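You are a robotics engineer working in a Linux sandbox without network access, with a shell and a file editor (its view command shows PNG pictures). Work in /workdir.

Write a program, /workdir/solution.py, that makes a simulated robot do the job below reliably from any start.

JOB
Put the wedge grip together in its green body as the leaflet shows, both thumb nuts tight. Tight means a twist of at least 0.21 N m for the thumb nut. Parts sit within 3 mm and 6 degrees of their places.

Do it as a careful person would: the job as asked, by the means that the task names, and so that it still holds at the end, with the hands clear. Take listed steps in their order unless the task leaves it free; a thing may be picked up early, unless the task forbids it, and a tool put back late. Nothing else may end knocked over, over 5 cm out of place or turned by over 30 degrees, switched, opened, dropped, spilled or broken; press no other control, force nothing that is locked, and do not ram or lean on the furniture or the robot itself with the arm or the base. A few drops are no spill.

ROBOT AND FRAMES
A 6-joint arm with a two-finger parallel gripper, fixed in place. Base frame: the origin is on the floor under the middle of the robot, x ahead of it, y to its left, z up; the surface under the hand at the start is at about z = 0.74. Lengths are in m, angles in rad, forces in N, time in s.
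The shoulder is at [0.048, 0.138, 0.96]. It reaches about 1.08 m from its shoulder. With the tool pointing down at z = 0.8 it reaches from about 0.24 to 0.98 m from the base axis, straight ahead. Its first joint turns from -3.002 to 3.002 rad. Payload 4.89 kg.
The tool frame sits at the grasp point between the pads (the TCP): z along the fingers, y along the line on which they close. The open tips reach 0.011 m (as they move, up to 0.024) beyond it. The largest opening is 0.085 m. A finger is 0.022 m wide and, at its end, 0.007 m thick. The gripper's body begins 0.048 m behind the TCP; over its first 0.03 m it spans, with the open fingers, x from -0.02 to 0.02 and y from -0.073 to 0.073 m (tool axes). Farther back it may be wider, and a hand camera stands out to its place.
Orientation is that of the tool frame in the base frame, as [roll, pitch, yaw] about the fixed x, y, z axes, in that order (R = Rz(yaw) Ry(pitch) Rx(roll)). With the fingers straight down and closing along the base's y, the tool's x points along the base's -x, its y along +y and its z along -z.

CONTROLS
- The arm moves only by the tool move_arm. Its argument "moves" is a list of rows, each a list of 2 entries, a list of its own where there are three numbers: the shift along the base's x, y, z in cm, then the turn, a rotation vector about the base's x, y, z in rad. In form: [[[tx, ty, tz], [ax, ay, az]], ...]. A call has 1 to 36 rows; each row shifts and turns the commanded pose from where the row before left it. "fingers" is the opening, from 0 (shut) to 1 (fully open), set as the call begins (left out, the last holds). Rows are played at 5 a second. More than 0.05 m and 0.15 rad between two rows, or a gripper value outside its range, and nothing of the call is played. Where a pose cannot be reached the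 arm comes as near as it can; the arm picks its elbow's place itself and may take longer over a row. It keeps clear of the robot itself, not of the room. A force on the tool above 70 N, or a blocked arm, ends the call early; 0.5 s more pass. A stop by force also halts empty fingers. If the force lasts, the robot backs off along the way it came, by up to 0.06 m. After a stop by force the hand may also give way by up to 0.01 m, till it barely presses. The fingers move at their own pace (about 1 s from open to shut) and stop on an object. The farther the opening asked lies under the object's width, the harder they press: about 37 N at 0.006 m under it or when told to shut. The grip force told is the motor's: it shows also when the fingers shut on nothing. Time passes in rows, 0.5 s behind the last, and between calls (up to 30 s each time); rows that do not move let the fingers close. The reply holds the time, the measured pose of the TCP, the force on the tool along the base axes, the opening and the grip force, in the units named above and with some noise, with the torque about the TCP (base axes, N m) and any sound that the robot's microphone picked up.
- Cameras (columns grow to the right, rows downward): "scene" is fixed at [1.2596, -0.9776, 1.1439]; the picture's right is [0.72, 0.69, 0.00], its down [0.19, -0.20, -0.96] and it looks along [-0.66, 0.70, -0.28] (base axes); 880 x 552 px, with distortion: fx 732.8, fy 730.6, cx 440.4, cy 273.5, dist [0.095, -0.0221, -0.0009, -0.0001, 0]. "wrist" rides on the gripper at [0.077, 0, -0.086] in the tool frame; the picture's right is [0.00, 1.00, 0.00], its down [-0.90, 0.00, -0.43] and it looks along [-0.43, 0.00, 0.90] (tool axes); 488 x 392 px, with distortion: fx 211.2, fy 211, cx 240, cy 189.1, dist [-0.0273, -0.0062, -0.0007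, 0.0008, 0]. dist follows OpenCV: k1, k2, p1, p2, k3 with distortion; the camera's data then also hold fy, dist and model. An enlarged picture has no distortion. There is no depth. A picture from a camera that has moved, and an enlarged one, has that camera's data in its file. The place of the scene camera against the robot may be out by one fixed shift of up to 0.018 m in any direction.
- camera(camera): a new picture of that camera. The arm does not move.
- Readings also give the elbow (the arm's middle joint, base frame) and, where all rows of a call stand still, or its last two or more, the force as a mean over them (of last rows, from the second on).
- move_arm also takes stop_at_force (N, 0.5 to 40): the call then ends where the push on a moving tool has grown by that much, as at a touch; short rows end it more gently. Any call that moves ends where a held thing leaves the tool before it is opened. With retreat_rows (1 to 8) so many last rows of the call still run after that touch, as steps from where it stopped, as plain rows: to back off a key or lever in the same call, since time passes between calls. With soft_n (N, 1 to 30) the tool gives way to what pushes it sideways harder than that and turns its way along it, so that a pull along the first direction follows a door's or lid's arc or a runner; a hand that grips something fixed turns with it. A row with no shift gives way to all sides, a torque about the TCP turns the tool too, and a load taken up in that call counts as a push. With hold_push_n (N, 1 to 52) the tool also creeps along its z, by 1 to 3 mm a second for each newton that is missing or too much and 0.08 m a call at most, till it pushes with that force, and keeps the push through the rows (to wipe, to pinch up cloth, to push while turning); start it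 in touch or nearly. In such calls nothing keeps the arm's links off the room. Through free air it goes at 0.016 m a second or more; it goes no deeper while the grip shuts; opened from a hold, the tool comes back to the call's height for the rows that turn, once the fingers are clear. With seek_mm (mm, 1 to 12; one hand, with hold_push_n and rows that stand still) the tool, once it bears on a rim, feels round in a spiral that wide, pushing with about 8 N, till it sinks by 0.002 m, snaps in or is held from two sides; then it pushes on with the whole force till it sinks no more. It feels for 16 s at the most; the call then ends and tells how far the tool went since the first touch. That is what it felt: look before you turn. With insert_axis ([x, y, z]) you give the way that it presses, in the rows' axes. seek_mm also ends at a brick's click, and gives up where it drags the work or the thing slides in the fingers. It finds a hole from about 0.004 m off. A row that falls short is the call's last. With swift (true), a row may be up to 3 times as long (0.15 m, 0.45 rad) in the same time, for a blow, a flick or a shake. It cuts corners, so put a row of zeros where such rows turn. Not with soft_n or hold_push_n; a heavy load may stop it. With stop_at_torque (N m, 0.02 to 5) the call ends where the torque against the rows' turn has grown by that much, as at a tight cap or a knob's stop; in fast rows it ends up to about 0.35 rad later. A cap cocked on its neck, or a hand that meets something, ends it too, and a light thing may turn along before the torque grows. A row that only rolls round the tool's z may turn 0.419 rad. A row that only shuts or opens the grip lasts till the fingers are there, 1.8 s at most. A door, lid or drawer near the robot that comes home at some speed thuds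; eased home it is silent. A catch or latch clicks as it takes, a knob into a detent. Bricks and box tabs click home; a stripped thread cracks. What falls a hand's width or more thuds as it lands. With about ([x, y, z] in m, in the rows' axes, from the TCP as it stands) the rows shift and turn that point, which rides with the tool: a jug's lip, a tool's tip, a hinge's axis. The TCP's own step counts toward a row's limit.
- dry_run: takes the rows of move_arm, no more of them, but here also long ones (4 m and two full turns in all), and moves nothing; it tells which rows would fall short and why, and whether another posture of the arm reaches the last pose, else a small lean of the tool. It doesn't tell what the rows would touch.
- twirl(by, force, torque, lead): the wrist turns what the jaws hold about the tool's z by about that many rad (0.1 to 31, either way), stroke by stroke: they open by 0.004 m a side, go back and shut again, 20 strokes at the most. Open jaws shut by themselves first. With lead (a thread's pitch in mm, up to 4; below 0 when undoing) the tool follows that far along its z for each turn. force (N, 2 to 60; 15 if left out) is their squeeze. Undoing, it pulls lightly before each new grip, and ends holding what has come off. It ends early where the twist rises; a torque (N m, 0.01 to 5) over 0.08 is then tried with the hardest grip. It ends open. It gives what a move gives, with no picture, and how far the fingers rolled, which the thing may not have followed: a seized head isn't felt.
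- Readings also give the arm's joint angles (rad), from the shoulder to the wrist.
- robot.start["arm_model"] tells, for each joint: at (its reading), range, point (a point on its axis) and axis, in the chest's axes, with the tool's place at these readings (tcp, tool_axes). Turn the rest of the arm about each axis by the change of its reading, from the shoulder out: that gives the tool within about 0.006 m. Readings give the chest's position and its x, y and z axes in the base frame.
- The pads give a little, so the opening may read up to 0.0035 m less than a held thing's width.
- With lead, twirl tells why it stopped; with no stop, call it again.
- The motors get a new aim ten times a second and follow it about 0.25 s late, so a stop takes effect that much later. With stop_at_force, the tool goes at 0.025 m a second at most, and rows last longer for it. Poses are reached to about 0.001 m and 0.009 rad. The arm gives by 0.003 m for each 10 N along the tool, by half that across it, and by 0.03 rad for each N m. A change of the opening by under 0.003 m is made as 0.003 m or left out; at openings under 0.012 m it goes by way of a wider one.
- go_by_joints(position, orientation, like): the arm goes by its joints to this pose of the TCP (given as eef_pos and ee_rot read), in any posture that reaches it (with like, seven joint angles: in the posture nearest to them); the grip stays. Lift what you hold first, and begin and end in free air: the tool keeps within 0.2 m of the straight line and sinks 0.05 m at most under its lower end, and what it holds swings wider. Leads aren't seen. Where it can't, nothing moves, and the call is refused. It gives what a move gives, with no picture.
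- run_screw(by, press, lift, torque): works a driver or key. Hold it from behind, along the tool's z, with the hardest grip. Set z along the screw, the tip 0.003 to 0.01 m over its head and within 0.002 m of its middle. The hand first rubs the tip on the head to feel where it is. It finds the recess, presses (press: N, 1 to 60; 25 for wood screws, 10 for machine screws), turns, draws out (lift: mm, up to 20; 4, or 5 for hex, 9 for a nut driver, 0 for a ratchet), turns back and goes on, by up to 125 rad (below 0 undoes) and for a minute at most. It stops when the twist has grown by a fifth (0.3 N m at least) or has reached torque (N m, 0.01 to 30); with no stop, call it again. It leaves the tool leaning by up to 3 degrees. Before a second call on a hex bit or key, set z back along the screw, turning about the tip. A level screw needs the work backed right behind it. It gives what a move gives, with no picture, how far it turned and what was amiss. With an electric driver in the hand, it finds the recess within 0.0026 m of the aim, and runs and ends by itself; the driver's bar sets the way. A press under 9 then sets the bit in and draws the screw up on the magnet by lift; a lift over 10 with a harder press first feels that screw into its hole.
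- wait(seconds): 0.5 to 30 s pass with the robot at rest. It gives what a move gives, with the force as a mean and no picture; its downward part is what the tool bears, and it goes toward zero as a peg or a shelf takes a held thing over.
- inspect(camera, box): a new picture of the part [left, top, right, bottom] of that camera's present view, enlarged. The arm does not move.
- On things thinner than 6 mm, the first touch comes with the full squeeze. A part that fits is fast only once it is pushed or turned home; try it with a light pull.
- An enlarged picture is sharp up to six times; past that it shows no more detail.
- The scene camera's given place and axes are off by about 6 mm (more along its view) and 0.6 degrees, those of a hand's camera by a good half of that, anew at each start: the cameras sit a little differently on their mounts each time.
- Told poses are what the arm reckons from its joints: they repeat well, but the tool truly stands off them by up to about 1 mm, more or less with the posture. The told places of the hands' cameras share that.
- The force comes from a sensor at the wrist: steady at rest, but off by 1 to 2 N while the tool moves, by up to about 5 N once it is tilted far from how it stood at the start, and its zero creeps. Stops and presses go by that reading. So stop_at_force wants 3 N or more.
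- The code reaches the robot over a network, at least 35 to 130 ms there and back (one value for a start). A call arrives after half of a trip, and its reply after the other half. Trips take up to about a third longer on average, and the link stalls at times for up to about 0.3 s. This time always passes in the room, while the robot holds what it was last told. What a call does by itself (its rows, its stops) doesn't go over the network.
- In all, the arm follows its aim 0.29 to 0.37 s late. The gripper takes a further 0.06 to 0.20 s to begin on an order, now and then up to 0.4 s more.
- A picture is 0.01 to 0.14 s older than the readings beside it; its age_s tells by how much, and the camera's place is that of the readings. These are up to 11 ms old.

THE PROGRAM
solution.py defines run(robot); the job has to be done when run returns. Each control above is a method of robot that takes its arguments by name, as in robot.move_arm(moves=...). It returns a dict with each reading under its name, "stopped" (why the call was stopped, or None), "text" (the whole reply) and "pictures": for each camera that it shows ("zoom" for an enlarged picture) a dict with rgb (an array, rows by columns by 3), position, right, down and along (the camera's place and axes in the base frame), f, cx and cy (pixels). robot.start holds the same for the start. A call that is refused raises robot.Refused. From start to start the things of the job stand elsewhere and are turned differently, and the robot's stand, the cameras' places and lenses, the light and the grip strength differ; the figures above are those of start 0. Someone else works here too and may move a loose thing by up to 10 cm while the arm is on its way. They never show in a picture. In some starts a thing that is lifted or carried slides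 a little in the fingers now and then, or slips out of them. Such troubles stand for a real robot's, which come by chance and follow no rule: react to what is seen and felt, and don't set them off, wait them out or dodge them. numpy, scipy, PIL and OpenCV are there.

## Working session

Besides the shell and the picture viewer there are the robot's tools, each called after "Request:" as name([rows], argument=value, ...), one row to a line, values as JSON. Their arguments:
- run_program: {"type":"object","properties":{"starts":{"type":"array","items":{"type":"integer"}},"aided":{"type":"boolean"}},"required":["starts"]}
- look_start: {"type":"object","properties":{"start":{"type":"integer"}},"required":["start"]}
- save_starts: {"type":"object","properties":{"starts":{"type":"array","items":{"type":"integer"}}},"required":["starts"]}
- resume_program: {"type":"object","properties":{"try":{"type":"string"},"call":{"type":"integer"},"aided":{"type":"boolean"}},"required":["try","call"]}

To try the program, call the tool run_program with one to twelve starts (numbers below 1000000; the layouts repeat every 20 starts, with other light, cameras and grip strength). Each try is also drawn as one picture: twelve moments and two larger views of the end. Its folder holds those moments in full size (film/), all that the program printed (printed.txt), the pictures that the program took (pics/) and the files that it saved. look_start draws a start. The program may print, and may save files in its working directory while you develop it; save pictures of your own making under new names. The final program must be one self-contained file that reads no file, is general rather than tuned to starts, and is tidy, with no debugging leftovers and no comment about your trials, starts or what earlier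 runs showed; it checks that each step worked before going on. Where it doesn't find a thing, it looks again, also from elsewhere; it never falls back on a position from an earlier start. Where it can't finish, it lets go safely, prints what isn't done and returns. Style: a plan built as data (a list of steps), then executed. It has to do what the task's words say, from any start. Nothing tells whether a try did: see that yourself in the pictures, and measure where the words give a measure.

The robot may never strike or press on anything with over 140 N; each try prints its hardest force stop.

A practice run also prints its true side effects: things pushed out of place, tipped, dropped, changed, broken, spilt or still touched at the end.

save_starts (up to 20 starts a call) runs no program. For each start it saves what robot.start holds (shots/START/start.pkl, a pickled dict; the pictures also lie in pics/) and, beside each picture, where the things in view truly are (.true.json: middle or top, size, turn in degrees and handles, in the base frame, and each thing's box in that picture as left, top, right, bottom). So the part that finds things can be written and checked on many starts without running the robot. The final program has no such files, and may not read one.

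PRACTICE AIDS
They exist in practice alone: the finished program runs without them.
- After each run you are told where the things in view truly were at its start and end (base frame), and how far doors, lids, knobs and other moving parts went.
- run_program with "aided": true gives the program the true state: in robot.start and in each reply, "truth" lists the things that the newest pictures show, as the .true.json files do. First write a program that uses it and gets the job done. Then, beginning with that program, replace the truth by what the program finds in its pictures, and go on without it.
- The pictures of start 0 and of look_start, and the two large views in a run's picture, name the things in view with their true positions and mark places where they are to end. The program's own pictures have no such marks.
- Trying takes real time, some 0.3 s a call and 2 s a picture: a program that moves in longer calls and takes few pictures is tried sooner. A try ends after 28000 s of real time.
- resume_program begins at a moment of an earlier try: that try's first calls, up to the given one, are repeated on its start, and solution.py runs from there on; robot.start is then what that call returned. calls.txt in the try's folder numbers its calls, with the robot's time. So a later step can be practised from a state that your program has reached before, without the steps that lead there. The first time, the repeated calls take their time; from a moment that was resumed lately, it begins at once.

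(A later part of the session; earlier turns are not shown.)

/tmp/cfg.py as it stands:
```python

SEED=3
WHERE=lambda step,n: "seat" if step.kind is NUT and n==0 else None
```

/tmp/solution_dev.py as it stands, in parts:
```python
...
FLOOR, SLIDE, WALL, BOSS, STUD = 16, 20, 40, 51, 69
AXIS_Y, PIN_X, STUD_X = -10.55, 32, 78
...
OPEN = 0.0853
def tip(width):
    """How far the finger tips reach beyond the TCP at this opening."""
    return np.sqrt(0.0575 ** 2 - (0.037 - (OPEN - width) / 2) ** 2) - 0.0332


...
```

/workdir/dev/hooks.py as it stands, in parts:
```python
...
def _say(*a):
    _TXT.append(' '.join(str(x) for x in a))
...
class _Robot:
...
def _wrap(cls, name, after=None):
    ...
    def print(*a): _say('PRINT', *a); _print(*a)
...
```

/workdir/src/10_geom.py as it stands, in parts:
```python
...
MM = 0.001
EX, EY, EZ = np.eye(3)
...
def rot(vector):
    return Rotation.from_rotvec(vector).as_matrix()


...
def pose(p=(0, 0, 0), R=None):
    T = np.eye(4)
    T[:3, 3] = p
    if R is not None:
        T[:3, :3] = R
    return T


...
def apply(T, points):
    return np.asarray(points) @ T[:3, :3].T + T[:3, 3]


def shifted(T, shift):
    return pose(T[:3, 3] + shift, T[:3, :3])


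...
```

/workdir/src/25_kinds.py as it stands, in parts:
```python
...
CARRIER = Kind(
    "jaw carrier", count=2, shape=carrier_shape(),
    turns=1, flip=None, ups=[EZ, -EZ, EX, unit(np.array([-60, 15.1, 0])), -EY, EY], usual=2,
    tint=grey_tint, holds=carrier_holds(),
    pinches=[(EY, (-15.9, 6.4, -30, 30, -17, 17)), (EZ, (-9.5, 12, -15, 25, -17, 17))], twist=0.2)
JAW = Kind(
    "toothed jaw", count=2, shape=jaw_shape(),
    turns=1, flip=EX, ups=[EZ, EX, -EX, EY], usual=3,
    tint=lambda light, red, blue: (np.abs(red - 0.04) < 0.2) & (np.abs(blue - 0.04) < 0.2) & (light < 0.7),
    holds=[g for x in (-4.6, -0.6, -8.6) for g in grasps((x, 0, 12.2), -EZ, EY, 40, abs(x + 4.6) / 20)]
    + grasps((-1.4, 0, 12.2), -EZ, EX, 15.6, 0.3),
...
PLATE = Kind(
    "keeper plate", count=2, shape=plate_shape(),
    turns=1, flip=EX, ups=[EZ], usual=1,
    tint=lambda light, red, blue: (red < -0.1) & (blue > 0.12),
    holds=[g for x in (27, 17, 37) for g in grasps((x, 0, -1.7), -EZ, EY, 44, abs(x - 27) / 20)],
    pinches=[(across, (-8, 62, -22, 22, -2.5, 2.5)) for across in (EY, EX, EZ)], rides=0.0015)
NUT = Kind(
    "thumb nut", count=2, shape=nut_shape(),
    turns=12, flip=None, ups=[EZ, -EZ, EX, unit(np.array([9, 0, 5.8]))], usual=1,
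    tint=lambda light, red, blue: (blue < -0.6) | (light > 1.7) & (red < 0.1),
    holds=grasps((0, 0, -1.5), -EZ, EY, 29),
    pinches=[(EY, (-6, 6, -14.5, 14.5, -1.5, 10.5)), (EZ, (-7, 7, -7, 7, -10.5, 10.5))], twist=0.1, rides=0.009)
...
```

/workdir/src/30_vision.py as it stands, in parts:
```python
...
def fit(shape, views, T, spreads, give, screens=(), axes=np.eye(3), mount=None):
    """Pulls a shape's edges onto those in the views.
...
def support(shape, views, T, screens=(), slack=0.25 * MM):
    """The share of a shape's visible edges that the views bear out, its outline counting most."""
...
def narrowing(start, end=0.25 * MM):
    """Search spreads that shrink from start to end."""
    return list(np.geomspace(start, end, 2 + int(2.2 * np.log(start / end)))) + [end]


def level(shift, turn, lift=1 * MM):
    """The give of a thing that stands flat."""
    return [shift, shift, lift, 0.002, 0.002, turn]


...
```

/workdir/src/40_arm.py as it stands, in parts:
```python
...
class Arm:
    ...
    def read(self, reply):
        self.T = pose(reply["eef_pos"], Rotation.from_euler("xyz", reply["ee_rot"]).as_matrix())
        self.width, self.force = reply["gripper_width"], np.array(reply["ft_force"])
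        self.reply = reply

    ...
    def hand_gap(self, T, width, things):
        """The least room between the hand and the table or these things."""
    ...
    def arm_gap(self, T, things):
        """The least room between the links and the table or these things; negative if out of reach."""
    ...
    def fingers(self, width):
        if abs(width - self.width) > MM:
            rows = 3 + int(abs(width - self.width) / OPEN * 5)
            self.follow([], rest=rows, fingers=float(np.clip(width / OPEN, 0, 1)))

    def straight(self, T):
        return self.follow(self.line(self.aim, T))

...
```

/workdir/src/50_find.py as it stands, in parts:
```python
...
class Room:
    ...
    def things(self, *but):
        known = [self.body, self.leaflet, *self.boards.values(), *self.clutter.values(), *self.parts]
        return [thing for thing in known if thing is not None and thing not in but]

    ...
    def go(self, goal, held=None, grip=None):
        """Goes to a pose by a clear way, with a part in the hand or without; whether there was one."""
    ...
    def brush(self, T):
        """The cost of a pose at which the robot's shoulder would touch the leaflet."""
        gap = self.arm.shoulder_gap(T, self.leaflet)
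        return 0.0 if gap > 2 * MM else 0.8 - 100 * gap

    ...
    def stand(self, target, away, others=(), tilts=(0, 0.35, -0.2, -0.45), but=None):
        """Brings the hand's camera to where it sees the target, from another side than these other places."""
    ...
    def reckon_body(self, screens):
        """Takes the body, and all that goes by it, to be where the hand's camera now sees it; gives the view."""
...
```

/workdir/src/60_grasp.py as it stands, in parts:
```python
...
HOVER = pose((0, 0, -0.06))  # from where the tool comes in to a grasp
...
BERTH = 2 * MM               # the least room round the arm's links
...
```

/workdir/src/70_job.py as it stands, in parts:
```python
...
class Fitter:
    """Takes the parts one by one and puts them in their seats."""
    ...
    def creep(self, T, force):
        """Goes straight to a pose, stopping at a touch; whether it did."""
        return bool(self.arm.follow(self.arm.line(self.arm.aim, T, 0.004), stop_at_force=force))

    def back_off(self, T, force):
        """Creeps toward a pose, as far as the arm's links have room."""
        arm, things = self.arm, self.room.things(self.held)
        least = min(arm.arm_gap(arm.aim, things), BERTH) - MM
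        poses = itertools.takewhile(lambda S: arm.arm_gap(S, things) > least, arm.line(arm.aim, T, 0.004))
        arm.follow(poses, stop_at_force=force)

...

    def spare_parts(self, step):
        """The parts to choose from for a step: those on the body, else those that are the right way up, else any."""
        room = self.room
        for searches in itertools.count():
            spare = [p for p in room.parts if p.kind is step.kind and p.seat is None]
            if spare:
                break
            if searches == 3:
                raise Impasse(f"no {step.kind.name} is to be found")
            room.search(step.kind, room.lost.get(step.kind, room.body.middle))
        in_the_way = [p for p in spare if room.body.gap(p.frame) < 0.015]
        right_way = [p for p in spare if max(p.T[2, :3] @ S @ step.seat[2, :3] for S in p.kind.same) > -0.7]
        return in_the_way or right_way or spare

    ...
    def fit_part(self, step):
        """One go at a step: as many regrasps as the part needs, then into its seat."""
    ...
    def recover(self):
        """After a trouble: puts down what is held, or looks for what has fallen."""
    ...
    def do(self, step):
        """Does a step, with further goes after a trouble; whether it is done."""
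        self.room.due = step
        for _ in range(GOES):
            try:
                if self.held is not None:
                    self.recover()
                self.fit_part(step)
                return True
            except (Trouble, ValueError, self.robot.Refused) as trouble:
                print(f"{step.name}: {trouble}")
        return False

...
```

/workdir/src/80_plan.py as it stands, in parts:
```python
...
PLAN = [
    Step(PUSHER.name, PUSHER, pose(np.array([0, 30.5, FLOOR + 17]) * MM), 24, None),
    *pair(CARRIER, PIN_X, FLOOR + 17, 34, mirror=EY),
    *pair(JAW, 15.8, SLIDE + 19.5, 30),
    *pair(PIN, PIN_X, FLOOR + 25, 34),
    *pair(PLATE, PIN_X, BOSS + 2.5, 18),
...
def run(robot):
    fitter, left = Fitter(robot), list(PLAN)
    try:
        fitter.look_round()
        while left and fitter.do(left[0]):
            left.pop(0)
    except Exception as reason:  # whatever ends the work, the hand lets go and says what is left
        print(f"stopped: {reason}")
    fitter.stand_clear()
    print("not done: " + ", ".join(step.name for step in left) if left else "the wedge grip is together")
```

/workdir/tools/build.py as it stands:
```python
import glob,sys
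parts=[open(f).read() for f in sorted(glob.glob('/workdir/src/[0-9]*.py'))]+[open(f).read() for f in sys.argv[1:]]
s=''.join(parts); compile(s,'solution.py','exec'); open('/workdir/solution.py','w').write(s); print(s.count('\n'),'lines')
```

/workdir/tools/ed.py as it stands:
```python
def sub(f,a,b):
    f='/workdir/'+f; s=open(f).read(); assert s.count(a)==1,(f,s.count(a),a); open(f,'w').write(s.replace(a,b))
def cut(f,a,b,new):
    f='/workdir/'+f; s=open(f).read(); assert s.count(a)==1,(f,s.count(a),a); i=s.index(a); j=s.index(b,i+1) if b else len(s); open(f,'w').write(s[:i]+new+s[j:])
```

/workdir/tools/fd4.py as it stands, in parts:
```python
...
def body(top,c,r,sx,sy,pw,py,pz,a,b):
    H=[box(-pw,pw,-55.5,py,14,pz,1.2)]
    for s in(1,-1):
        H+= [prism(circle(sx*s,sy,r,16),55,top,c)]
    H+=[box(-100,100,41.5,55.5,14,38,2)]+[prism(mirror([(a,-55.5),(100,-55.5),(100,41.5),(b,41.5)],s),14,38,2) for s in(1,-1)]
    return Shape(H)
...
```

```bash
cd /workdir && sed -n 133,263p src/30_vision.py; sed -n 1,22p src/10_geom.py
```

```text
def sweep(shape, views, poses, shifts, slack, screens=()):
    """How well edges bear out each pose at each shift, give or take the slack: a table of scores."""
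    scores, middle = [], apply(poses[0], shape.middle)
    before = [[h for h in view.hand + list(screens) if h.in_way(middle, 1.2 * shape.radius, view.eye)]
              for view in views]
    for T in poses:
        total, count = np.zeros(len(shifts)), np.zeros(len(shifts))
        for view, hulls in zip(views, before):
            points, _, normals, _ = view.trace(shape, T, hulls, most=200)
            bins = np.round(np.arctan2(normals[:, 1], normals[:, 0]) * BINS / np.pi).astype(int) % BINS
            q = view.local(points).astype(np.float32) + (shifts @ view.T[:3, :3]).astype(np.float32)[:, None]
            zoom = view.f / np.maximum(q[..., 2], 0.01)
            u, v = ((q[..., k] * zoom + (view.centre[k] + 0.5)).astype(int) for k in (0, 1))
            seen = (u > 0) & (v > 0) & (u < view.size[0]) & (v < view.size[1])
            response = view.response(slack * view.scale(apply(T, shape.middle)))
            total += np.sum(response[bins, v * seen, u * seen] * seen, 1, int) / 100
            count += seen.sum(1)
        scores.append(total / (count + 25))
    return np.array(scores)


def grid(radius, step):
    """Level points that fill a circle round the origin."""
    line = np.arange(-int(radius / step), int(radius / step) + 1) * step
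    points = np.array([(x, y, 0) for x in line for y in line])
    return points[np.linalg.norm(points, axis=1) <= radius]


def best_guesses(shape, views, poses, shifts, slack, count, screens=()):
    """The best scoring poses of a sweep that differ from each other."""
    scores = sweep(shape, views, poses, shifts, slack, screens)
    guesses = []
    for i in np.argsort(-scores.max(1)):
        T = shifted(poses[i], shifts[scores[i].argmax()])
        if not any(alike(T, other, 4 * slack, 0.2) for other in guesses):
            guesses.append(T)
        if len(guesses) == count:
            break
    return guesses


def fit(shape, views, T, spreads, give, screens=(), axes=np.eye(3), mount=None):
    """Pulls a shape's edges onto those in the views.

    spreads: how far to look for an edge, round by round; give: how freely the pose may shift and
    turn along the axes. With a mount, the camera's mount is corrected along with the pose.
    """
    start, n = T, 6 if mount is None else 12
    frame = np.kron(np.eye(4), axes)
    stiffness = (frame / np.square(np.r_[give, [5 * MM] * 3, [0.01] * 3]) @ frame.T)[:n, :n]
    for spread in spreads:
        middle = apply(T, shape.middle)
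        rows, misses, weights, widths = [], [], [], []
        for view in views:
            points, pixels, normals, _ = view.trace(shape, T, view.hand + list(screens), most=2500)
            keep = view.inside(pixels, 3)
            if keep.sum() < 5:
                continue
            points, pixels, normals = points[keep], pixels[keep], normals[keep]
            width = max(spread * view.scale(middle), 1.0)
            offset, strength = view.nearest_edges(pixels, normals, width)
            q = view.local(points)
            pull = np.c_[normals, -np.sum(normals * q[:, :2], 1) / q[:, 2]] * view.f / q[:, 2:]
            push = pull @ view.T[:3, :3].T
            rows.append(np.c_[push, np.cross(points - middle, push), -pull, -np.cross(q, pull)])
            misses.append(offset)
            weights.append(strength)
            widths.append(np.full(len(offset), width))
        if not rows:
            break
        J, miss, weight, width = np.vstack(rows)[:, :n], *map(np.concatenate, (misses, weights, widths))
        strayed = np.r_[middle - apply(start, shape.middle), rotvec(T[:3, :3] @ start[:3, :3].T)]
        if mount is not None:
            strayed = np.r_[strayed, mount[:3, 3], rotvec(mount[:3, :3])]
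        step = np.zeros(n)
        for softness in (1.5, 1.0, 0.7, 0.5, 0.4, 0.4):
            w = weight / (1 + ((miss - J @ step) / (softness * width)) ** 2) ** 2 / (4 * width ** 2)
            step = np.linalg.solve((J * w[:, None]).T @ J + stiffness, J.T @ (w * miss) - stiffness @ strayed)
        T = shifted(turned(T, step[3:6], middle), step[:3])
        if mount is not None:
            mount[:] = mount @ pose(step[6:9], rot(step[9:]))
    return T


def support(shape, views, T, screens=(), slack=0.25 * MM):
    """The share of a shape's visible edges that the views bear out, its outline counting most."""
    hits, total = 0.0, 15.0
    for view in views:
        _, pixels, normals, weights = view.trace(shape, T, view.hand + list(screens), most=1500)
        keep, width = view.inside(pixels, 3), max(slack * view.scale(apply(T, shape.middle)), 0.8)
        if keep.any():
            offset, strength = view.nearest_edges(pixels[keep], normals[keep], width)
            hits += np.minimum(2 * strength, 1) / (1 + (offset / width) ** 4) @ weights[keep]
            total += weights[keep].sum()
    return hits / total


def gleam(view, T, grey, screens):
    """How well a steel pin, whose outline mirrors what is round it, shows by its end face or a stripe along it."""
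    def stands_out(inner, outer, full):
        a, b = (view.sample(np.moveaxis(view.tone, 2, 0), p.reshape(-1, 3)).T.reshape(p.shape) for p in (inner, outer))
        steel = has_tint((a / 16) ** 2 - 8, grey_tint, grey)
        contrast = np.linalg.norm(a[:, :, None] - b[:, None], axis=3).min(2) * steel
        return np.minimum(np.sort(contrast, 1)[:, -3] / full, 1)

    middle, ray = T[:3, 3], unit(view.eye - T[:3, 3])
    axis, facing = T[:3, 2], T[:3, 2] @ ray
    end = [25 * np.sign(facing)] * 16
    rings = np.stack([apply(T, np.c_[circle(0, 0, r, 16), end] * MM) for r in (1, 2, 2.7, 7)], 1)
    seen = view.sees(rings[:, 2], screens) * (abs(facing) > 0.8 or abs(axis[2]) > 0.95)
    face = stands_out(rings[:, :3], rings[:, 3:], 30) @ seen / (seen.sum() + 2)
    line = middle + np.outer(np.r_[-38, -34, -21:22:4, 34, 38] * MM, axis)
    rows = line[:, None] + np.outer(np.r_[-3.5:4, -7.5, 7.5] * MM, unit(cross(axis, ray)))
    seen = view.sees(line + 5 * MM * ray, screens)
    stripe = stands_out(rows[:, :-2], rows[:, -2:], 60) * seen
    return max(face, stripe[2:-2].sum() / (seen[2:-2].sum() + 1) - max(stripe[:2].mean(), stripe[-2:].mean()))


def narrowing(start, end=0.25 * MM):
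    """Search spreads that shrink from start to end."""
    return list(np.geomspace(start, end, 2 + int(2.2 * np.log(start / end)))) + [end]


def level(shift, turn, lift=1 * MM):
    """The give of a thing that stands flat."""
    return [shift, shift, lift, 0.002, 0.002, turn]


def loose(shift, turn):
    """The give of a thing that may lie any way."""
    return [shift] * 3 + [turn] * 3
"""Puts the wedge grip together in its green body, in the leaflet's order, and tightens both thumb nuts.

The things of the job are found by fitting their shapes to the edges in the cameras' pictures. PLAN, at the
end of this file, lists the steps. In each, a part is taken (and turned over on the table if it lies the wrong
way), lined up over its seat by sight, lowered by touch, and looked at once more before the next step begins.
"""
import collections
import functools
import itertools

import cv2
import numpy as np
from scipy.ndimage import gaussian_filter, minimum_filter
from scipy.spatial import ConvexHull
from scipy.spatial.transform import Rotation

MM = 0.001
EX, EY, EZ = np.eye(3)


# ---------------------------------------------------------------- poses
```

```bash
cd /workdir && cat runs/03[3-5]*/trace.txt | grep "SEAT" | python -c "
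import sys,re,numpy as np,collections
d=collections.defaultdict(list)
for l in sys.stdin:
    m=re.match(r'\s*SEAT (.*) off (\[.*?\]) deg ([\d.]+)',l); d[m[1]].append(eval(m[2]))
for k,v in d.items():
    v=np.array(v); print(k,len(v),'mean',v.mean(0).round(1),'min',v.min(0),'max',v.max(0))
"
```

```text
pusher block 20 mean [-0.1 -0.2  0. ] min [-0.6 -0.8 -0. ] max [ 0.6  0.4 -0. ]
right jaw carrier 20 mean [-0.1 -0.2  0. ] min [-0.5 -0.8 -0. ] max [ 0.4  0.5 -0. ]
left jaw carrier 20 mean [-0.  -0.2  0. ] min [-0.4 -0.8  0. ] max [0.3 0.4 0. ]
right toothed jaw 20 mean [-0.3 -0.3  0. ] min [-1. -1. -0.] max [ 0.3  0.3 -0. ]
left toothed jaw 20 mean [-0.1 -0.6  0. ] min [-0.5 -1.5 -0. ] max [ 0.6  0.2 -0. ]
right guide pin 20 mean [-0.2 -0.3  0. ] min [-0.6 -1.2 -0. ] max [ 0.3  0.3 -0. ]
left guide pin 20 mean [-0.  -0.5  0. ] min [-0.4 -1.1 -0. ] max [ 0.7  0.1 -0. ]
right keeper plate 20 mean [-0.  -0.1  0. ] min [-0.6 -0.9 -0. ] max [ 0.8  0.4 -0. ]
left keeper plate 20 mean [-0.1 -0.1  0. ] min [-0.6 -0.5  0. ] max [0.5 0.5 0. ]
right thumb nut 20 mean [ 0.  -0.1  0. ] min [-0.3 -0.4 -0. ] max [ 0.4  0.2 -0. ]
left thumb nut 20 mean [ 0.1 -0.   0. ] min [-0.2 -0.2 -0. ] max [ 0.4  0.2 -0. ]
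```

```bash
cd /workdir && python - <<'E'
exec(open('tools/ed.py').read())
sub('src/70_job.py', '''    def spare_parts(self, step):''', '''    # ------------------------------------------------------------ keeping the carriers against the pusher

    def stands_home(self, carrier, views):
        """Whether the views show a seated carrier in its place, and not slid toward the body's open front."""
        B, screens = self.room.body.T, self.room.screens(carrier)
        seat, give = B @ carrier.seat, level(MM, 0.01, 0.2 * MM)
        fits = [fit(carrier.shape, views, shifted(seat, -slid * MM * B[:3, 1]), narrowing(MM), give, screens)
                for slid in (0, 1.5, 3)]
        score, T = max(((support(carrier.shape, views, T, screens, 0.4 * MM), T) for T in fits), key=lambda f: f[0])
        return score > 0.4 and (seat[:3, 3] - T[:3, 3]) @ B[:3, 1] < 1.3 * MM

    def strayed_carriers(self):
        """The seated carriers that neither of two views shows in their places."""
        room, eyes = self.room, []
        strayed = [part for part in room.parts if part.kind is CARRIER and part.seat is not None]
        while strayed and len(eyes) < 2:
            room.stand(apply(room.body.T, (0, AXIS_Y * MM, BOSS * MM)), 0.2, eyes, but=room.body)
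            views = room.reckon_body(room.screens(room.body))
            eyes.append(views[0].eye)
            strayed = [carrier for carrier in strayed if not self.stands_home(carrier, views)]
        return strayed

    def push_home(self, carrier):
        """Pushes a carrier back by its front face with the edge of the shut finger tips, if there is room for them."""
        arm, room, B = self.arm, self.room, self.room.body.T
        point = np.array([18 * np.sign(carrier.seat[0, 3]), AXIS_Y - 30 - 11, SLIDE + 10]) * MM + tip(0) * EZ
        ends = [B @ pose(point, rot(way * np.pi / 2 * EZ) @ rot(np.pi * EX)) for way in (1, -1)]
        end = max(ends, key=lambda T: min(arm.arm_gap(T, room.things()), 0.02) - room.brush(T) / 100)
        start = shifted(end, -8 * MM * B[:3, 1])
        if arm.arm_gap(start, room.things()) < BERTH or arm.hand_gap(start, 0, room.things()) < 0:
            return
        arm.fingers(0)
        if room.go(start @ HOVER):
            if not self.creep(start, 5):
                self.creep(shifted(end, 0.5 * MM * B[:3, 1]), 10)
                arm.straight(start)
            self.back_off(arm.aim @ HOVER, 12)
        arm.fingers(OPEN)

    def keep_carriers_home(self):
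        """Pushes back the carriers that a touch or a fallen part has moved; whether all are then in their places."""
        for pushes in itertools.count():
            strayed = self.strayed_carriers()
            if not strayed or pushes == 2:
                return not strayed
            for carrier in strayed:
                self.push_home(carrier)

    # ------------------------------------------------------------ a whole step

    def spare_parts(self, step):''')
sub('src/70_job.py', '''                    self.recover()
                self.fit_part(step)''', '''                    self.recover()
                self.keep_carriers_home()
                self.fit_part(step)''')
sub('src/80_plan.py', '''            left.pop(0)
''', '''            left.pop(0)
        if not left and not fitter.keep_carriers_home():
            left = [step for step in PLAN if step.kind is CARRIER]
''')
open('dev/hooks.py','a').write('''
_sh = Fitter.stands_home
def _sh2(self, carrier, views):
    B, screens = self.room.body.T, self.room.screens(carrier)
    seat, give = B @ carrier.seat, level(MM, 0.01, 0.2 * MM)
    fits = [fit(carrier.shape, views, shifted(seat, -slid * MM * B[:3, 1]), narrowing(MM), give, screens) for slid in (0, 1.5, 3)]
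    r = _sh(self, carrier, views)
    _say('  HOME', 'RL'[int(carrier.seat[0, 3] < 0)], r, [(round(float(support(carrier.shape, views, T, screens, 0.4 * MM)), 2), round(float((T[:3, 3] - seat[:3, 3]) @ B[:3, 1] / MM), 1)) for T in fits], [v.id for v in views])
    return r
Fitter.stands_home = _sh2
_wrap(Fitter, 'push_home')
''')
open('dev/fault_creep.py','w').write('''

# ======================= fault injection: pushes a carrier forward after a step
_fp = Fitter.fit_part
_done = set()
def _fp2(self, step):
    r = _fp(self, step)
    side = CREEP.get(step.name)
    if side and step.name not in _done:
        _done.add(step.name)
        arm, B = self.arm, self.room.body.T
        point = np.array([30 * side, 19.45 + 11 + 3, 51.0 if step.kind in (PLATE, NUT) and False else 0]) * MM
        if step.kind is CARRIER: point = np.array([32 * side, AXIS_Y + 15, 47]) * MM; press = True
        elif step.kind is JAW: point = np.array([11 * side, AXIS_Y + 20 + 11 + 2, 53]) * MM
        else: point = np.array([32 * side, AXIS_Y + 5 + 11 + 2, 59]) * MM
        T = max([B @ pose(point + tip(0) * EZ, rot(w * np.pi / 2 * EZ) @ rot(np.pi * EX)) for w in (1, -1)], key=lambda T: arm.arm_gap(T, self.room.things()))
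        arm.fingers(0); self.room.go(T @ HOVER); self.creep(T, 5)
        self.creep(shifted(T, -7.5 * MM * B[:3, 1]), 6); arm.straight(T); arm.straight(T @ HOVER); arm.fingers(OPEN)
        _say('FAULT creep', side)
    return r
Fitter.fit_part = _fp2
''')
open('/tmp/cfg.py','w').write('''
CREEP = {"left toothed jaw": -1, "right guide pin": 1, "left guide pin": -1, "left keeper plate": -1, "right keeper plate": 1, "left thumb nut": 1}
''')
E
export OMP_NUM_THREADS=1; python tools/build.py dev/hooks.py /tmp/cfg.py dev/fault_creep.py
```

```text
2310 lines
```

Request:
run_program(starts=[125,120])

```text
start 125: the program ran to its end; ended at 1438 s after 569 calls; force stops 0; side effects: none; picture: runs/038_start125/film.png
truly, at the start (base frame, m): pusher block middle [0.86, 0.3, 0.765], turned -149.0 degrees; jaw carrier middle [0.842, 0.188, 0.765], turned -45.0 degrees; toothed jaw middle [1.024, 0.297, 0.759], turned 165.0 degrees; jaw carrier middle [0.936, 0.381, 0.757], turned 113.0 degrees; toothed jaw middle [0.702, 0.101, 0.759], turned -135.0 degrees; guide pin middle [0.428, 0.492, 0.773], turned 135.0 degrees; keeper plate middle [0.542, 0.62, 0.76], turned -45.0 degrees; guide pin middle [0.385, 0.534, 0.773], turned 135.0 degrees; keeper plate middle [0.49, 0.568, 0.76], turned 135.0 degrees; thumb nut middle [0.416, 0.675, 0.758], turned 60.0 degrees; thumb nut middle [0.392, 0.626, 0.758], turned 135.0 degrees; pin board middle [0.449, 0.598, 0.754], turned 135.0 degrees; blue t-shirt middle [0.251, 0.723, 0.79], its own corners (two of the hem, then the upper outer ends) [[0.289, 0.626, 0.746], [0.28, 0.659, 0.745], [0.347, 0.683, 0.774], [0.337, 0.675, 0.748]], the middle of its top edge [0.226, 0.777, 0.825], 12% lying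 open; laundry tub middle [0.252, 0.73, 0.78], turned 135.0 degrees; wedge grip leaflet middle [0.469, 0.229, 0.873], turned 133.0 degrees; grip body middle [0.636, 0.424, 0.774], turned 135.0 degrees
truly, at the end (base frame, m): pusher block middle [0.615, 0.403, 0.773], turned 135.0 degrees; jaw carrier middle [0.668, 0.407, 0.773], turned -44.0 degrees; toothed jaw middle [0.654, 0.422, 0.779], turned -46.0 degrees; jaw carrier middle [0.619, 0.456, 0.773], turned 134.0 degrees; toothed jaw middle [0.633, 0.442, 0.779], turned 135.0 degrees; guide pin middle [0.667, 0.409, 0.781], turned 57.0 degrees; keeper plate middle [0.686, 0.39, 0.793], turned -47.0 degrees; guide pin middle [0.621, 0.454, 0.781], turned 43.0 degrees; keeper plate middle [0.602, 0.473, 0.793], turned 137.0 degrees; thumb nut middle [0.699, 0.376, 0.806], turned -93.0 degrees; thumb nut middle [0.588, 0.487, 0.806], turned 61.0 degrees; grip body middle [0.636, 0.424, 0.774], turned 135.0 degrees; wedge grip leaflet middle [0.476, 0.217, 0.873], turned 134.0 degrees; pin board middle [0.449, 0.598, 0.754], turned 135.0 degrees; jaw board middle [0.81, 0.237, 0.744], turned 135.0 degrees
right jaw carrier: the jaw carrier has left the fingers
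right jaw carrier: the arm was stopped on its way (stopped in row 4: the held thing left the tool; the commanded pose is now the measured one)
right thumb nut: the thumb nut was not where it had been seen
the wedge grip is together

start 120: the program ran to its end; ended at 1285 s after 481 calls; force stops 0; side effects: none; picture: runs/038_start120/film.png
truly, at the start (base frame, m): pusher block middle [0.538, -0.658, 0.757], turned 17.0 degrees; jaw carrier middle [0.589, -0.563, 0.765], turned -88.0 degrees; toothed jaw middle [0.765, -0.528, 0.759], turned 28.0 degrees; jaw carrier middle [0.49, -0.193, 0.757], turned -106.0 degrees; toothed jaw middle [0.411, -0.489, 0.759], turned 159.0 degrees; guide pin middle [0.5, -0.055, 0.773], turned 90.0 degrees; keeper plate middle [0.672, -0.045, 0.76], turned -90.0 degrees; guide pin middle [0.5, 0.005, 0.773], turned 90.0 degrees; keeper plate middle [0.598, -0.045, 0.76], turned 90.0 degrees; thumb nut middle [0.66, 0.065, 0.758], turned 90.0 degrees; thumb nut middle [0.596, 0.082, 0.758], turned 50.0 degrees; pin board middle [0.59, 0.005, 0.754], turned 90.0 degrees; wedge grip leaflet middle [0.339, -0.206, 0.873], turned 92.0 degrees; blue t-shirt middle [0.539, 0.234, 0.79], its own corners (two of the hem, then the upper outer ends) [[0.497, 0.138, 0.746], [0.515, 0.168, 0.745], [0.579, 0.137, 0.774], [0.565, 0.139, 0.748]], the middle of its top edge [0.56, 0.29, 0.825], 12% lying open; grip body middle [0.599, -0.25, 0.774], turned 90.0 degrees; laundry tub middle [0.545, 0.238, 0.78], turned 90.0 degrees
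truly, at the end (base frame, m): pusher block middle [0.569, -0.251, 0.773], turned -90.0 degrees; jaw carrier middle [0.61, -0.285, 0.773], turned -89.0 degrees; toothed jaw middle [0.61, -0.264, 0.779], turned -91.0 degrees; jaw carrier middle [0.611, -0.215, 0.773], turned 89.0 degrees; toothed jaw middle [0.611, -0.236, 0.779], turned 90.0 degrees; guide pin middle [0.61, -0.282, 0.781], turned 4.0 degrees; keeper plate middle [0.61, -0.309, 0.793], turned -92.0 degrees; guide pin middle [0.611, -0.218, 0.781], turned 11.0 degrees; keeper plate middle [0.611, -0.191, 0.793], turned 92.0 degrees; thumb nut middle [0.61, -0.172, 0.806], turned -12.0 degrees; thumb nut middle [0.61, -0.328, 0.806], turned -79.0 degrees; grip body middle [0.6, -0.25, 0.774], turned 90.0 degrees; wedge grip leaflet middle [0.34, -0.207, 0.873], turned 91.0 degrees; pin board middle [0.59, 0.005, 0.754], turned 90.0 degrees; jaw board middle [0.599, -0.505, 0.744], turned 92.0 degrees
the wedge grip is together
```

```bash
cd /workdir && for s in 125 120; do grep -E "HOME|FAULT|STEP|push_home" runs/038_start$s/trace.txt | cut -c1-90 | sed 's/, /,/g' | awk '/STEP right toothed/{f=1} f'; done; grep -B9 "push_home" runs/038_start120/trace.txt | head -30 | cut -c1-170
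```

```text
STEP right toothed jaw # 205
  HOME L True [(0.85,-0.1),(0.86,-0.2),(0.66,-1.4)] [92]
  HOME R True [(0.82,0.0),(0.83,-0.1),(0.81,-0.3)] [92]
STEP left toothed jaw # 246
  HOME L True [(0.9,-0.2),(0.91,-0.3),(0.49,-2.4)] [107]
  HOME R True [(0.81,0.1),(0.81,0.1),(0.38,-3.5)] [107]
FAULT creep -1
STEP right guide pin # 293
  HOME L False [(0.53,0.4),(0.57,-1.0),(0.83,-3.1)] [122]
  HOME R True [(0.82,0.2),(0.63,-1.1),(0.59,-1.2)] [122]
  HOME L False [(0.63,0.9),(0.67,-3.0),(0.69,-3.1)] [123]
  push_home [0.1s #304] 
  HOME L True [(0.81,0.1),(0.65,-1.1),(0.64,-1.2)] [124]
  HOME R True [(0.82,0.1),(0.82,0.1),(0.59,-1.3)] [124]
FAULT creep 1
STEP left guide pin # 336
  HOME L True [(0.84,0.1),(0.67,-1.0),(0.66,-1.1)] [135]
  HOME R False [(0.58,-0.7),(0.58,-1.5),(0.8,-3.0)] [135]
  HOME R False [(0.36,1.0),(0.74,-2.7),(0.74,-2.8)] [136]
  push_home [0.1s #347] 
  HOME L True [(0.83,0.0),(0.64,-1.1),(0.61,-1.3)] [137]
  HOME R True [(0.82,-0.0),(0.83,-0.1),(0.6,-1.5)] [137]
FAULT creep -1
STEP right keeper plate # 379
  HOME L False [(0.5,1.1),(0.58,-0.9),(0.85,-3.6)] [148]
  HOME R True [(0.8,-0.0),(0.81,-0.1),(0.49,-2.2)] [148]
  HOME L False [(0.59,0.9),(0.51,-2.0),(0.77,-3.7)] [149]
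  push_home [0.1s #390] 
  HOME L True [(0.83,0.1),(0.65,-1.1),(0.63,-1.2)] [150]
  HOME R True [(0.79,-0.1),(0.79,-0.2),(0.57,-1.6)] [150]
FAULT creep 1
STEP left keeper plate # 422
  HOME L True [(0.74,0.2),(0.75,0.2),(0.45,-4.2)] [161]
  HOME R False [(0.6,-0.4),(0.37,-1.8),(0.78,-3.5)] [161]
  HOME R False [(0.23,-0.5),(0.15,-1.6),(0.63,-3.5)] [162]
  push_home [0.2s #433] 
  HOME L True [(0.85,0.2),(0.64,-1.0),(0.62,-1.1)] [163]
  HOME R True [(0.7,0.3),(0.41,-0.9),(0.35,-3.2)] [163]
FAULT creep -1
STEP right thumb nut # 465
  HOME L False [(0.27,-0.6),(0.29,-1.0),(0.75,-3.6)] [174]
  HOME R True [(0.73,0.3),(0.45,-0.9),(0.43,-2.0)] [174]
  HOME L False [(0.42,1.1),(0.32,-1.5),(0.73,-3.6)] [175]
  push_home [0.1s #476] 
  HOME L True [(0.77,-0.3),(0.77,-0.4),(0.5,-1.7)] [176]
  HOME R True [(0.67,0.3),(0.47,-1.0),(0.37,-2.1)] [176]
  HOME L True [(0.71,-0.3),(0.71,-0.4),(0.44,-2.9)] [189]
  HOME R True [(0.68,0.3),(0.68,0.2),(0.23,-3.2)] [189]
STEP left thumb nut # 521
  HOME L True [(0.79,-0.3),(0.79,-0.3),(0.48,-1.7)] [200]
  HOME R True [(0.67,0.3),(0.47,-0.9),(0.44,-2.4)] [200]
FAULT creep 1
  HOME L True [(0.77,-0.3),(0.54,-1.4),(0.38,-2.7)] [211]
  HOME R False [(0.69,-1.5),(0.7,-1.6),(0.7,-1.6)] [211]
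  HOME R False [(0.5,-1.3),(0.52,-1.4),(0.52,-1.6)] [212]
  push_home [0.1s #566] 
  HOME L True [(0.76,-0.3),(0.76,-0.4),(0.48,-1.7)] [213]
  HOME R True [(0.7,-0.0),(0.69,-0.1),(0.36,-2.2)] [213]
STEP right toothed jaw # 133
  HOME R True [(0.73,0.1),(0.76,-0.0),(0.72,-0.4)] [68]
  HOME L True [(0.83,0.0),(0.83,-0.2),(0.7,-1.4)] [68]
STEP left toothed jaw # 174
  HOME R True [(0.87,-0.1),(0.87,-0.2),(0.45,-3.2)] [83]
  HOME L True [(0.68,-0.2),(0.68,-0.3),(0.32,-3.2)] [83]
FAULT creep -1
STEP right guide pin # 222
  HOME R True [(0.78,0.2),(0.8,-0.1),(0.58,-1.4)] [98]
  HOME L False [(0.5,1.1),(0.45,-1.8),(0.72,-3.5)] [98]
  HOME L False [(0.36,1.0),(0.69,-3.4),(0.69,-3.5)] [99]
  push_home [0.1s #233] 
  HOME R True [(0.78,0.1),(0.77,-0.3),(0.6,-1.4)] [100]
  HOME L True [(0.75,0.2),(0.57,-0.9),(0.55,-1.1)] [100]
FAULT creep 1
STEP left guide pin # 265
  HOME R False [(0.66,-0.2),(0.52,-2.0),(0.79,-3.3)] [111]
  HOME L True [(0.69,0.4),(0.69,0.3),(0.38,-4.1)] [111]
  HOME R False [(0.43,-1.0),(0.43,-1.2),(0.64,-3.5)] [112]
  push_home [0.2s #276] 
  HOME R True [(0.73,-0.0),(0.73,-0.1),(0.5,-1.6)] [113]
  HOME L True [(0.78,0.2),(0.57,-1.1),(0.56,-1.2)] [113]
FAULT creep -1
STEP right keeper plate # 308
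  HOME R True [(0.73,0.1),(0.73,-0.1),(0.43,-2.2)] [124]
  HOME L False [(0.52,0.4),(0.47,-1.5),(0.79,-3.6)] [124]
  HOME L False [(0.36,1.0),(0.71,-3.4),(0.7,-3.5)] [125]
  push_home [0.1s #319] 
  HOME R True [(0.72,0.1),(0.58,-1.2),(0.54,-1.4)] [126]
  HOME L True [(0.72,0.2),(0.59,-1.2),(0.58,-1.3)] [126]
FAULT creep 1
STEP left keeper plate # 351
  HOME R False [(0.4,1.1),(0.33,-1.7),(0.64,-3.5)] [137]
  HOME L True [(0.77,0.1),(0.6,-1.1),(0.6,-1.2)] [137]
  HOME R False [(0.37,0.8),(0.24,-1.5),(0.66,-3.6)] [138]
  push_home [0.1s #362] 
  HOME R True [(0.62,-0.6),(0.64,-0.7),(0.43,-3.2)] [139]
  HOME L True [(0.74,0.1),(0.59,-1.1),(0.59,-1.2)] [139]
FAULT creep -1
STEP right thumb nut # 394
  HOME R True [(0.61,-0.5),(0.63,-0.6),(0.31,-2.6)] [150]
  HOME L False [(0.54,-0.6),(0.55,-0.6),(0.7,-3.1)] [150]
  HOME L False [(0.3,-0.6),(0.4,-2.3),(0.66,-3.6)] [151]
  push_home [0.2s #405] 
  HOME R True [(0.53,-0.4),(0.56,-0.5),(0.38,-3.0)] [152]
  HOME L True [(0.72,0.2),(0.45,-1.2),(0.33,-2.7)] [152]
STEP left thumb nut # 432
  HOME R True [(0.55,-0.5),(0.58,-0.6),(0.4,-2.4)] [163]
  HOME L True [(0.73,0.1),(0.75,-0.1),(0.3,-3.2)] [163]
FAULT creep 1
  HOME R False [(0.39,1.2),(0.59,-2.5),(0.59,-2.5)] [174]
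  HOME L True [(0.74,0.2),(0.41,-1.1),(0.31,-2.6)] [174]
  HOME R False [(0.38,0.9),(0.67,-2.4),(0.7,-2.5)] [175]
  push_home [0.1s #478] 
  HOME R True [(0.59,-0.4),(0.61,-0.4),(0.32,-2.8)] [176]
  HOME L True [(0.74,0.1),(0.44,-1.1),(0.32,-2.5)] [176]
  reckon_body [0.1s #226] [599.2, -249.6, 740.0][-0.0, -0.1, 90.0] 0.69
  HOME L False [(0.36, 1.0), (0.69, -3.4), (0.69, -3.5)] [99]
    #227 move_arm 7 {'fingers': 0.0} t 450.5 [570.6, -289.3, 863.7] F [-0.8, 0.6, 1.2] w 0.0 32.2 
    #228 move_arm 10  t 453.3 [659.1, -267.2, 854.3] F [-0.1, -0.1, 0.9] w 0.0 32.3 
    #229 move_arm 17 {'stop_at_force': 5} t 457.4 [658.8, -267.6, 792.8] F [-0.7, -0.1, 0.8] w 0.0 32.4 
    #230 move_arm 4 {'stop_at_force': 10} t 459.0 [650.7, -268.2, 793.2] F [0.9, 0.2, 0.4] w 0.0 31.9 
    #231 move_arm 2  t 460.1 [658.9, -267.8, 793.4] F [-1.4, -0.2, 0.6] w 0.0 32.0 
    #232 move_arm 17 {'stop_at_force': 12} t 464.2 [659.0, -268.1, 853.0] F [-0.3, -0.3, -0.1] w 0.0 32.2 
    #233 move_arm 8 {'fingers': 1.0} t 467.8 [659.1, -268.1, 853.0] F [-0.7, -0.4, -0.2] w 0.0852 0.1 
  push_home [0.1s #233] 
--
  reckon_body [0.1s #269] [599.3, -250.2, 740.5][0.0, 0.0, 90.0] 0.70
  HOME R False [(0.43, -1.0), (0.43, -1.2), (0.64, -3.5)] [112]
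    #270 move_arm 7 {'fingers': 0.0} t 536.7 [649.0, -210.5, 862.8] F [-0.3, 0.0, -0.4] w 0.0 31.8 
    #271 move_arm 22  t 542.0 [659.0, -232.2, 854.8] F [-0.5, 0.0, 0.7] w 0.0 32.0 
    #272 move_arm 17 {'stop_at_force': 5} t 546.1 [659.1, -232.1, 793.6] F [-0.1, -0.2, 0.8] w 0.0 32.2 
    #273 move_arm 4 {'stop_at_force': 10} t 547.7 [650.7, -232.3, 793.9] F [1.6, 0.1, 0.6] w 0.0 31.9 
    #274 move_arm 2  t 548.8 [658.7, -232.4, 793.9] F [-0.9, -0.3, 0.2] w 0.0 31.8 
    #275 move_arm 17 {'stop_at_force': 12} t 553.0 [658.9, -232.6, 853.0] F [-0.4, 0.1, 0.2] w 0.0 32.3 
    #276 move_arm 8 {'fingers': 1.0} t 556.3 [658.9, -232.7, 853.0] F [-0.7, 0.0, 0.1] w 0.0852 0.0 
  push_home [0.2s #276] 
--
  reckon_body [0.1s #312] [599.4, -249.5, 739.9][-0.0, -0.1, 90.0] 0.68
  HOME L False [(0.36, 1.0), (0.71, -3.4), (0.7, -3.5)] [125]
    #313 move_arm 7 {'fingers': 0.0} t 626.5 [569.8, -289.1, 863.6] F [-0.6, 0.4, 1.0] w 0.0 32.1 
    #314 move_arm 10  t 629.4 [658.9, -267.5, 854.2] F [-0.9, -0.5, -0.1] w 0.0 32.3 
    #315 move_arm 17 {'stop_at_force': 5} t 633.5 [659.5, -267.8, 793.8] F [0.0, -0.3, 0.4] w 0.0 32.3 
    #316 move_arm 4 {'stop_at_force': 10} t 635.1 [650.6, -267.8, 793.2] F [1.6, 0.1, 0.8] w 0.0 32.4 
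    #317 move_arm 2  t 636.2 [659.2, -267.5, 793.3] F [-1.0, -0.2, 0.3] w 0.0 31.5 
    #318 move_arm 16 {'stop_at_force': 12} t 640.1 [659.3, -267.7, 853.1] F [-0.2, -0.5, -0.3] w 0.0 31.8 
```

```bash
cd /workdir && ls runs/038_start120 runs/038_start120/film | head -40; export OMP_NUM_THREADS=1; python tools/build.py dev/hooks.py
```

```text
runs/038_start120:
calls.txt
film
film.png
log.pkl
pics
printed.txt
solution.py
trace.txt

runs/038_start120/film:
00_0s.png
01_34s.png
02_83s.png
03_111s.png
04_169s.png
05_231s.png
06_399s.png
07_558s.png
08_728s.png
09_915s.png
10_1128s.png
11_1285s.png
2287 lines
```

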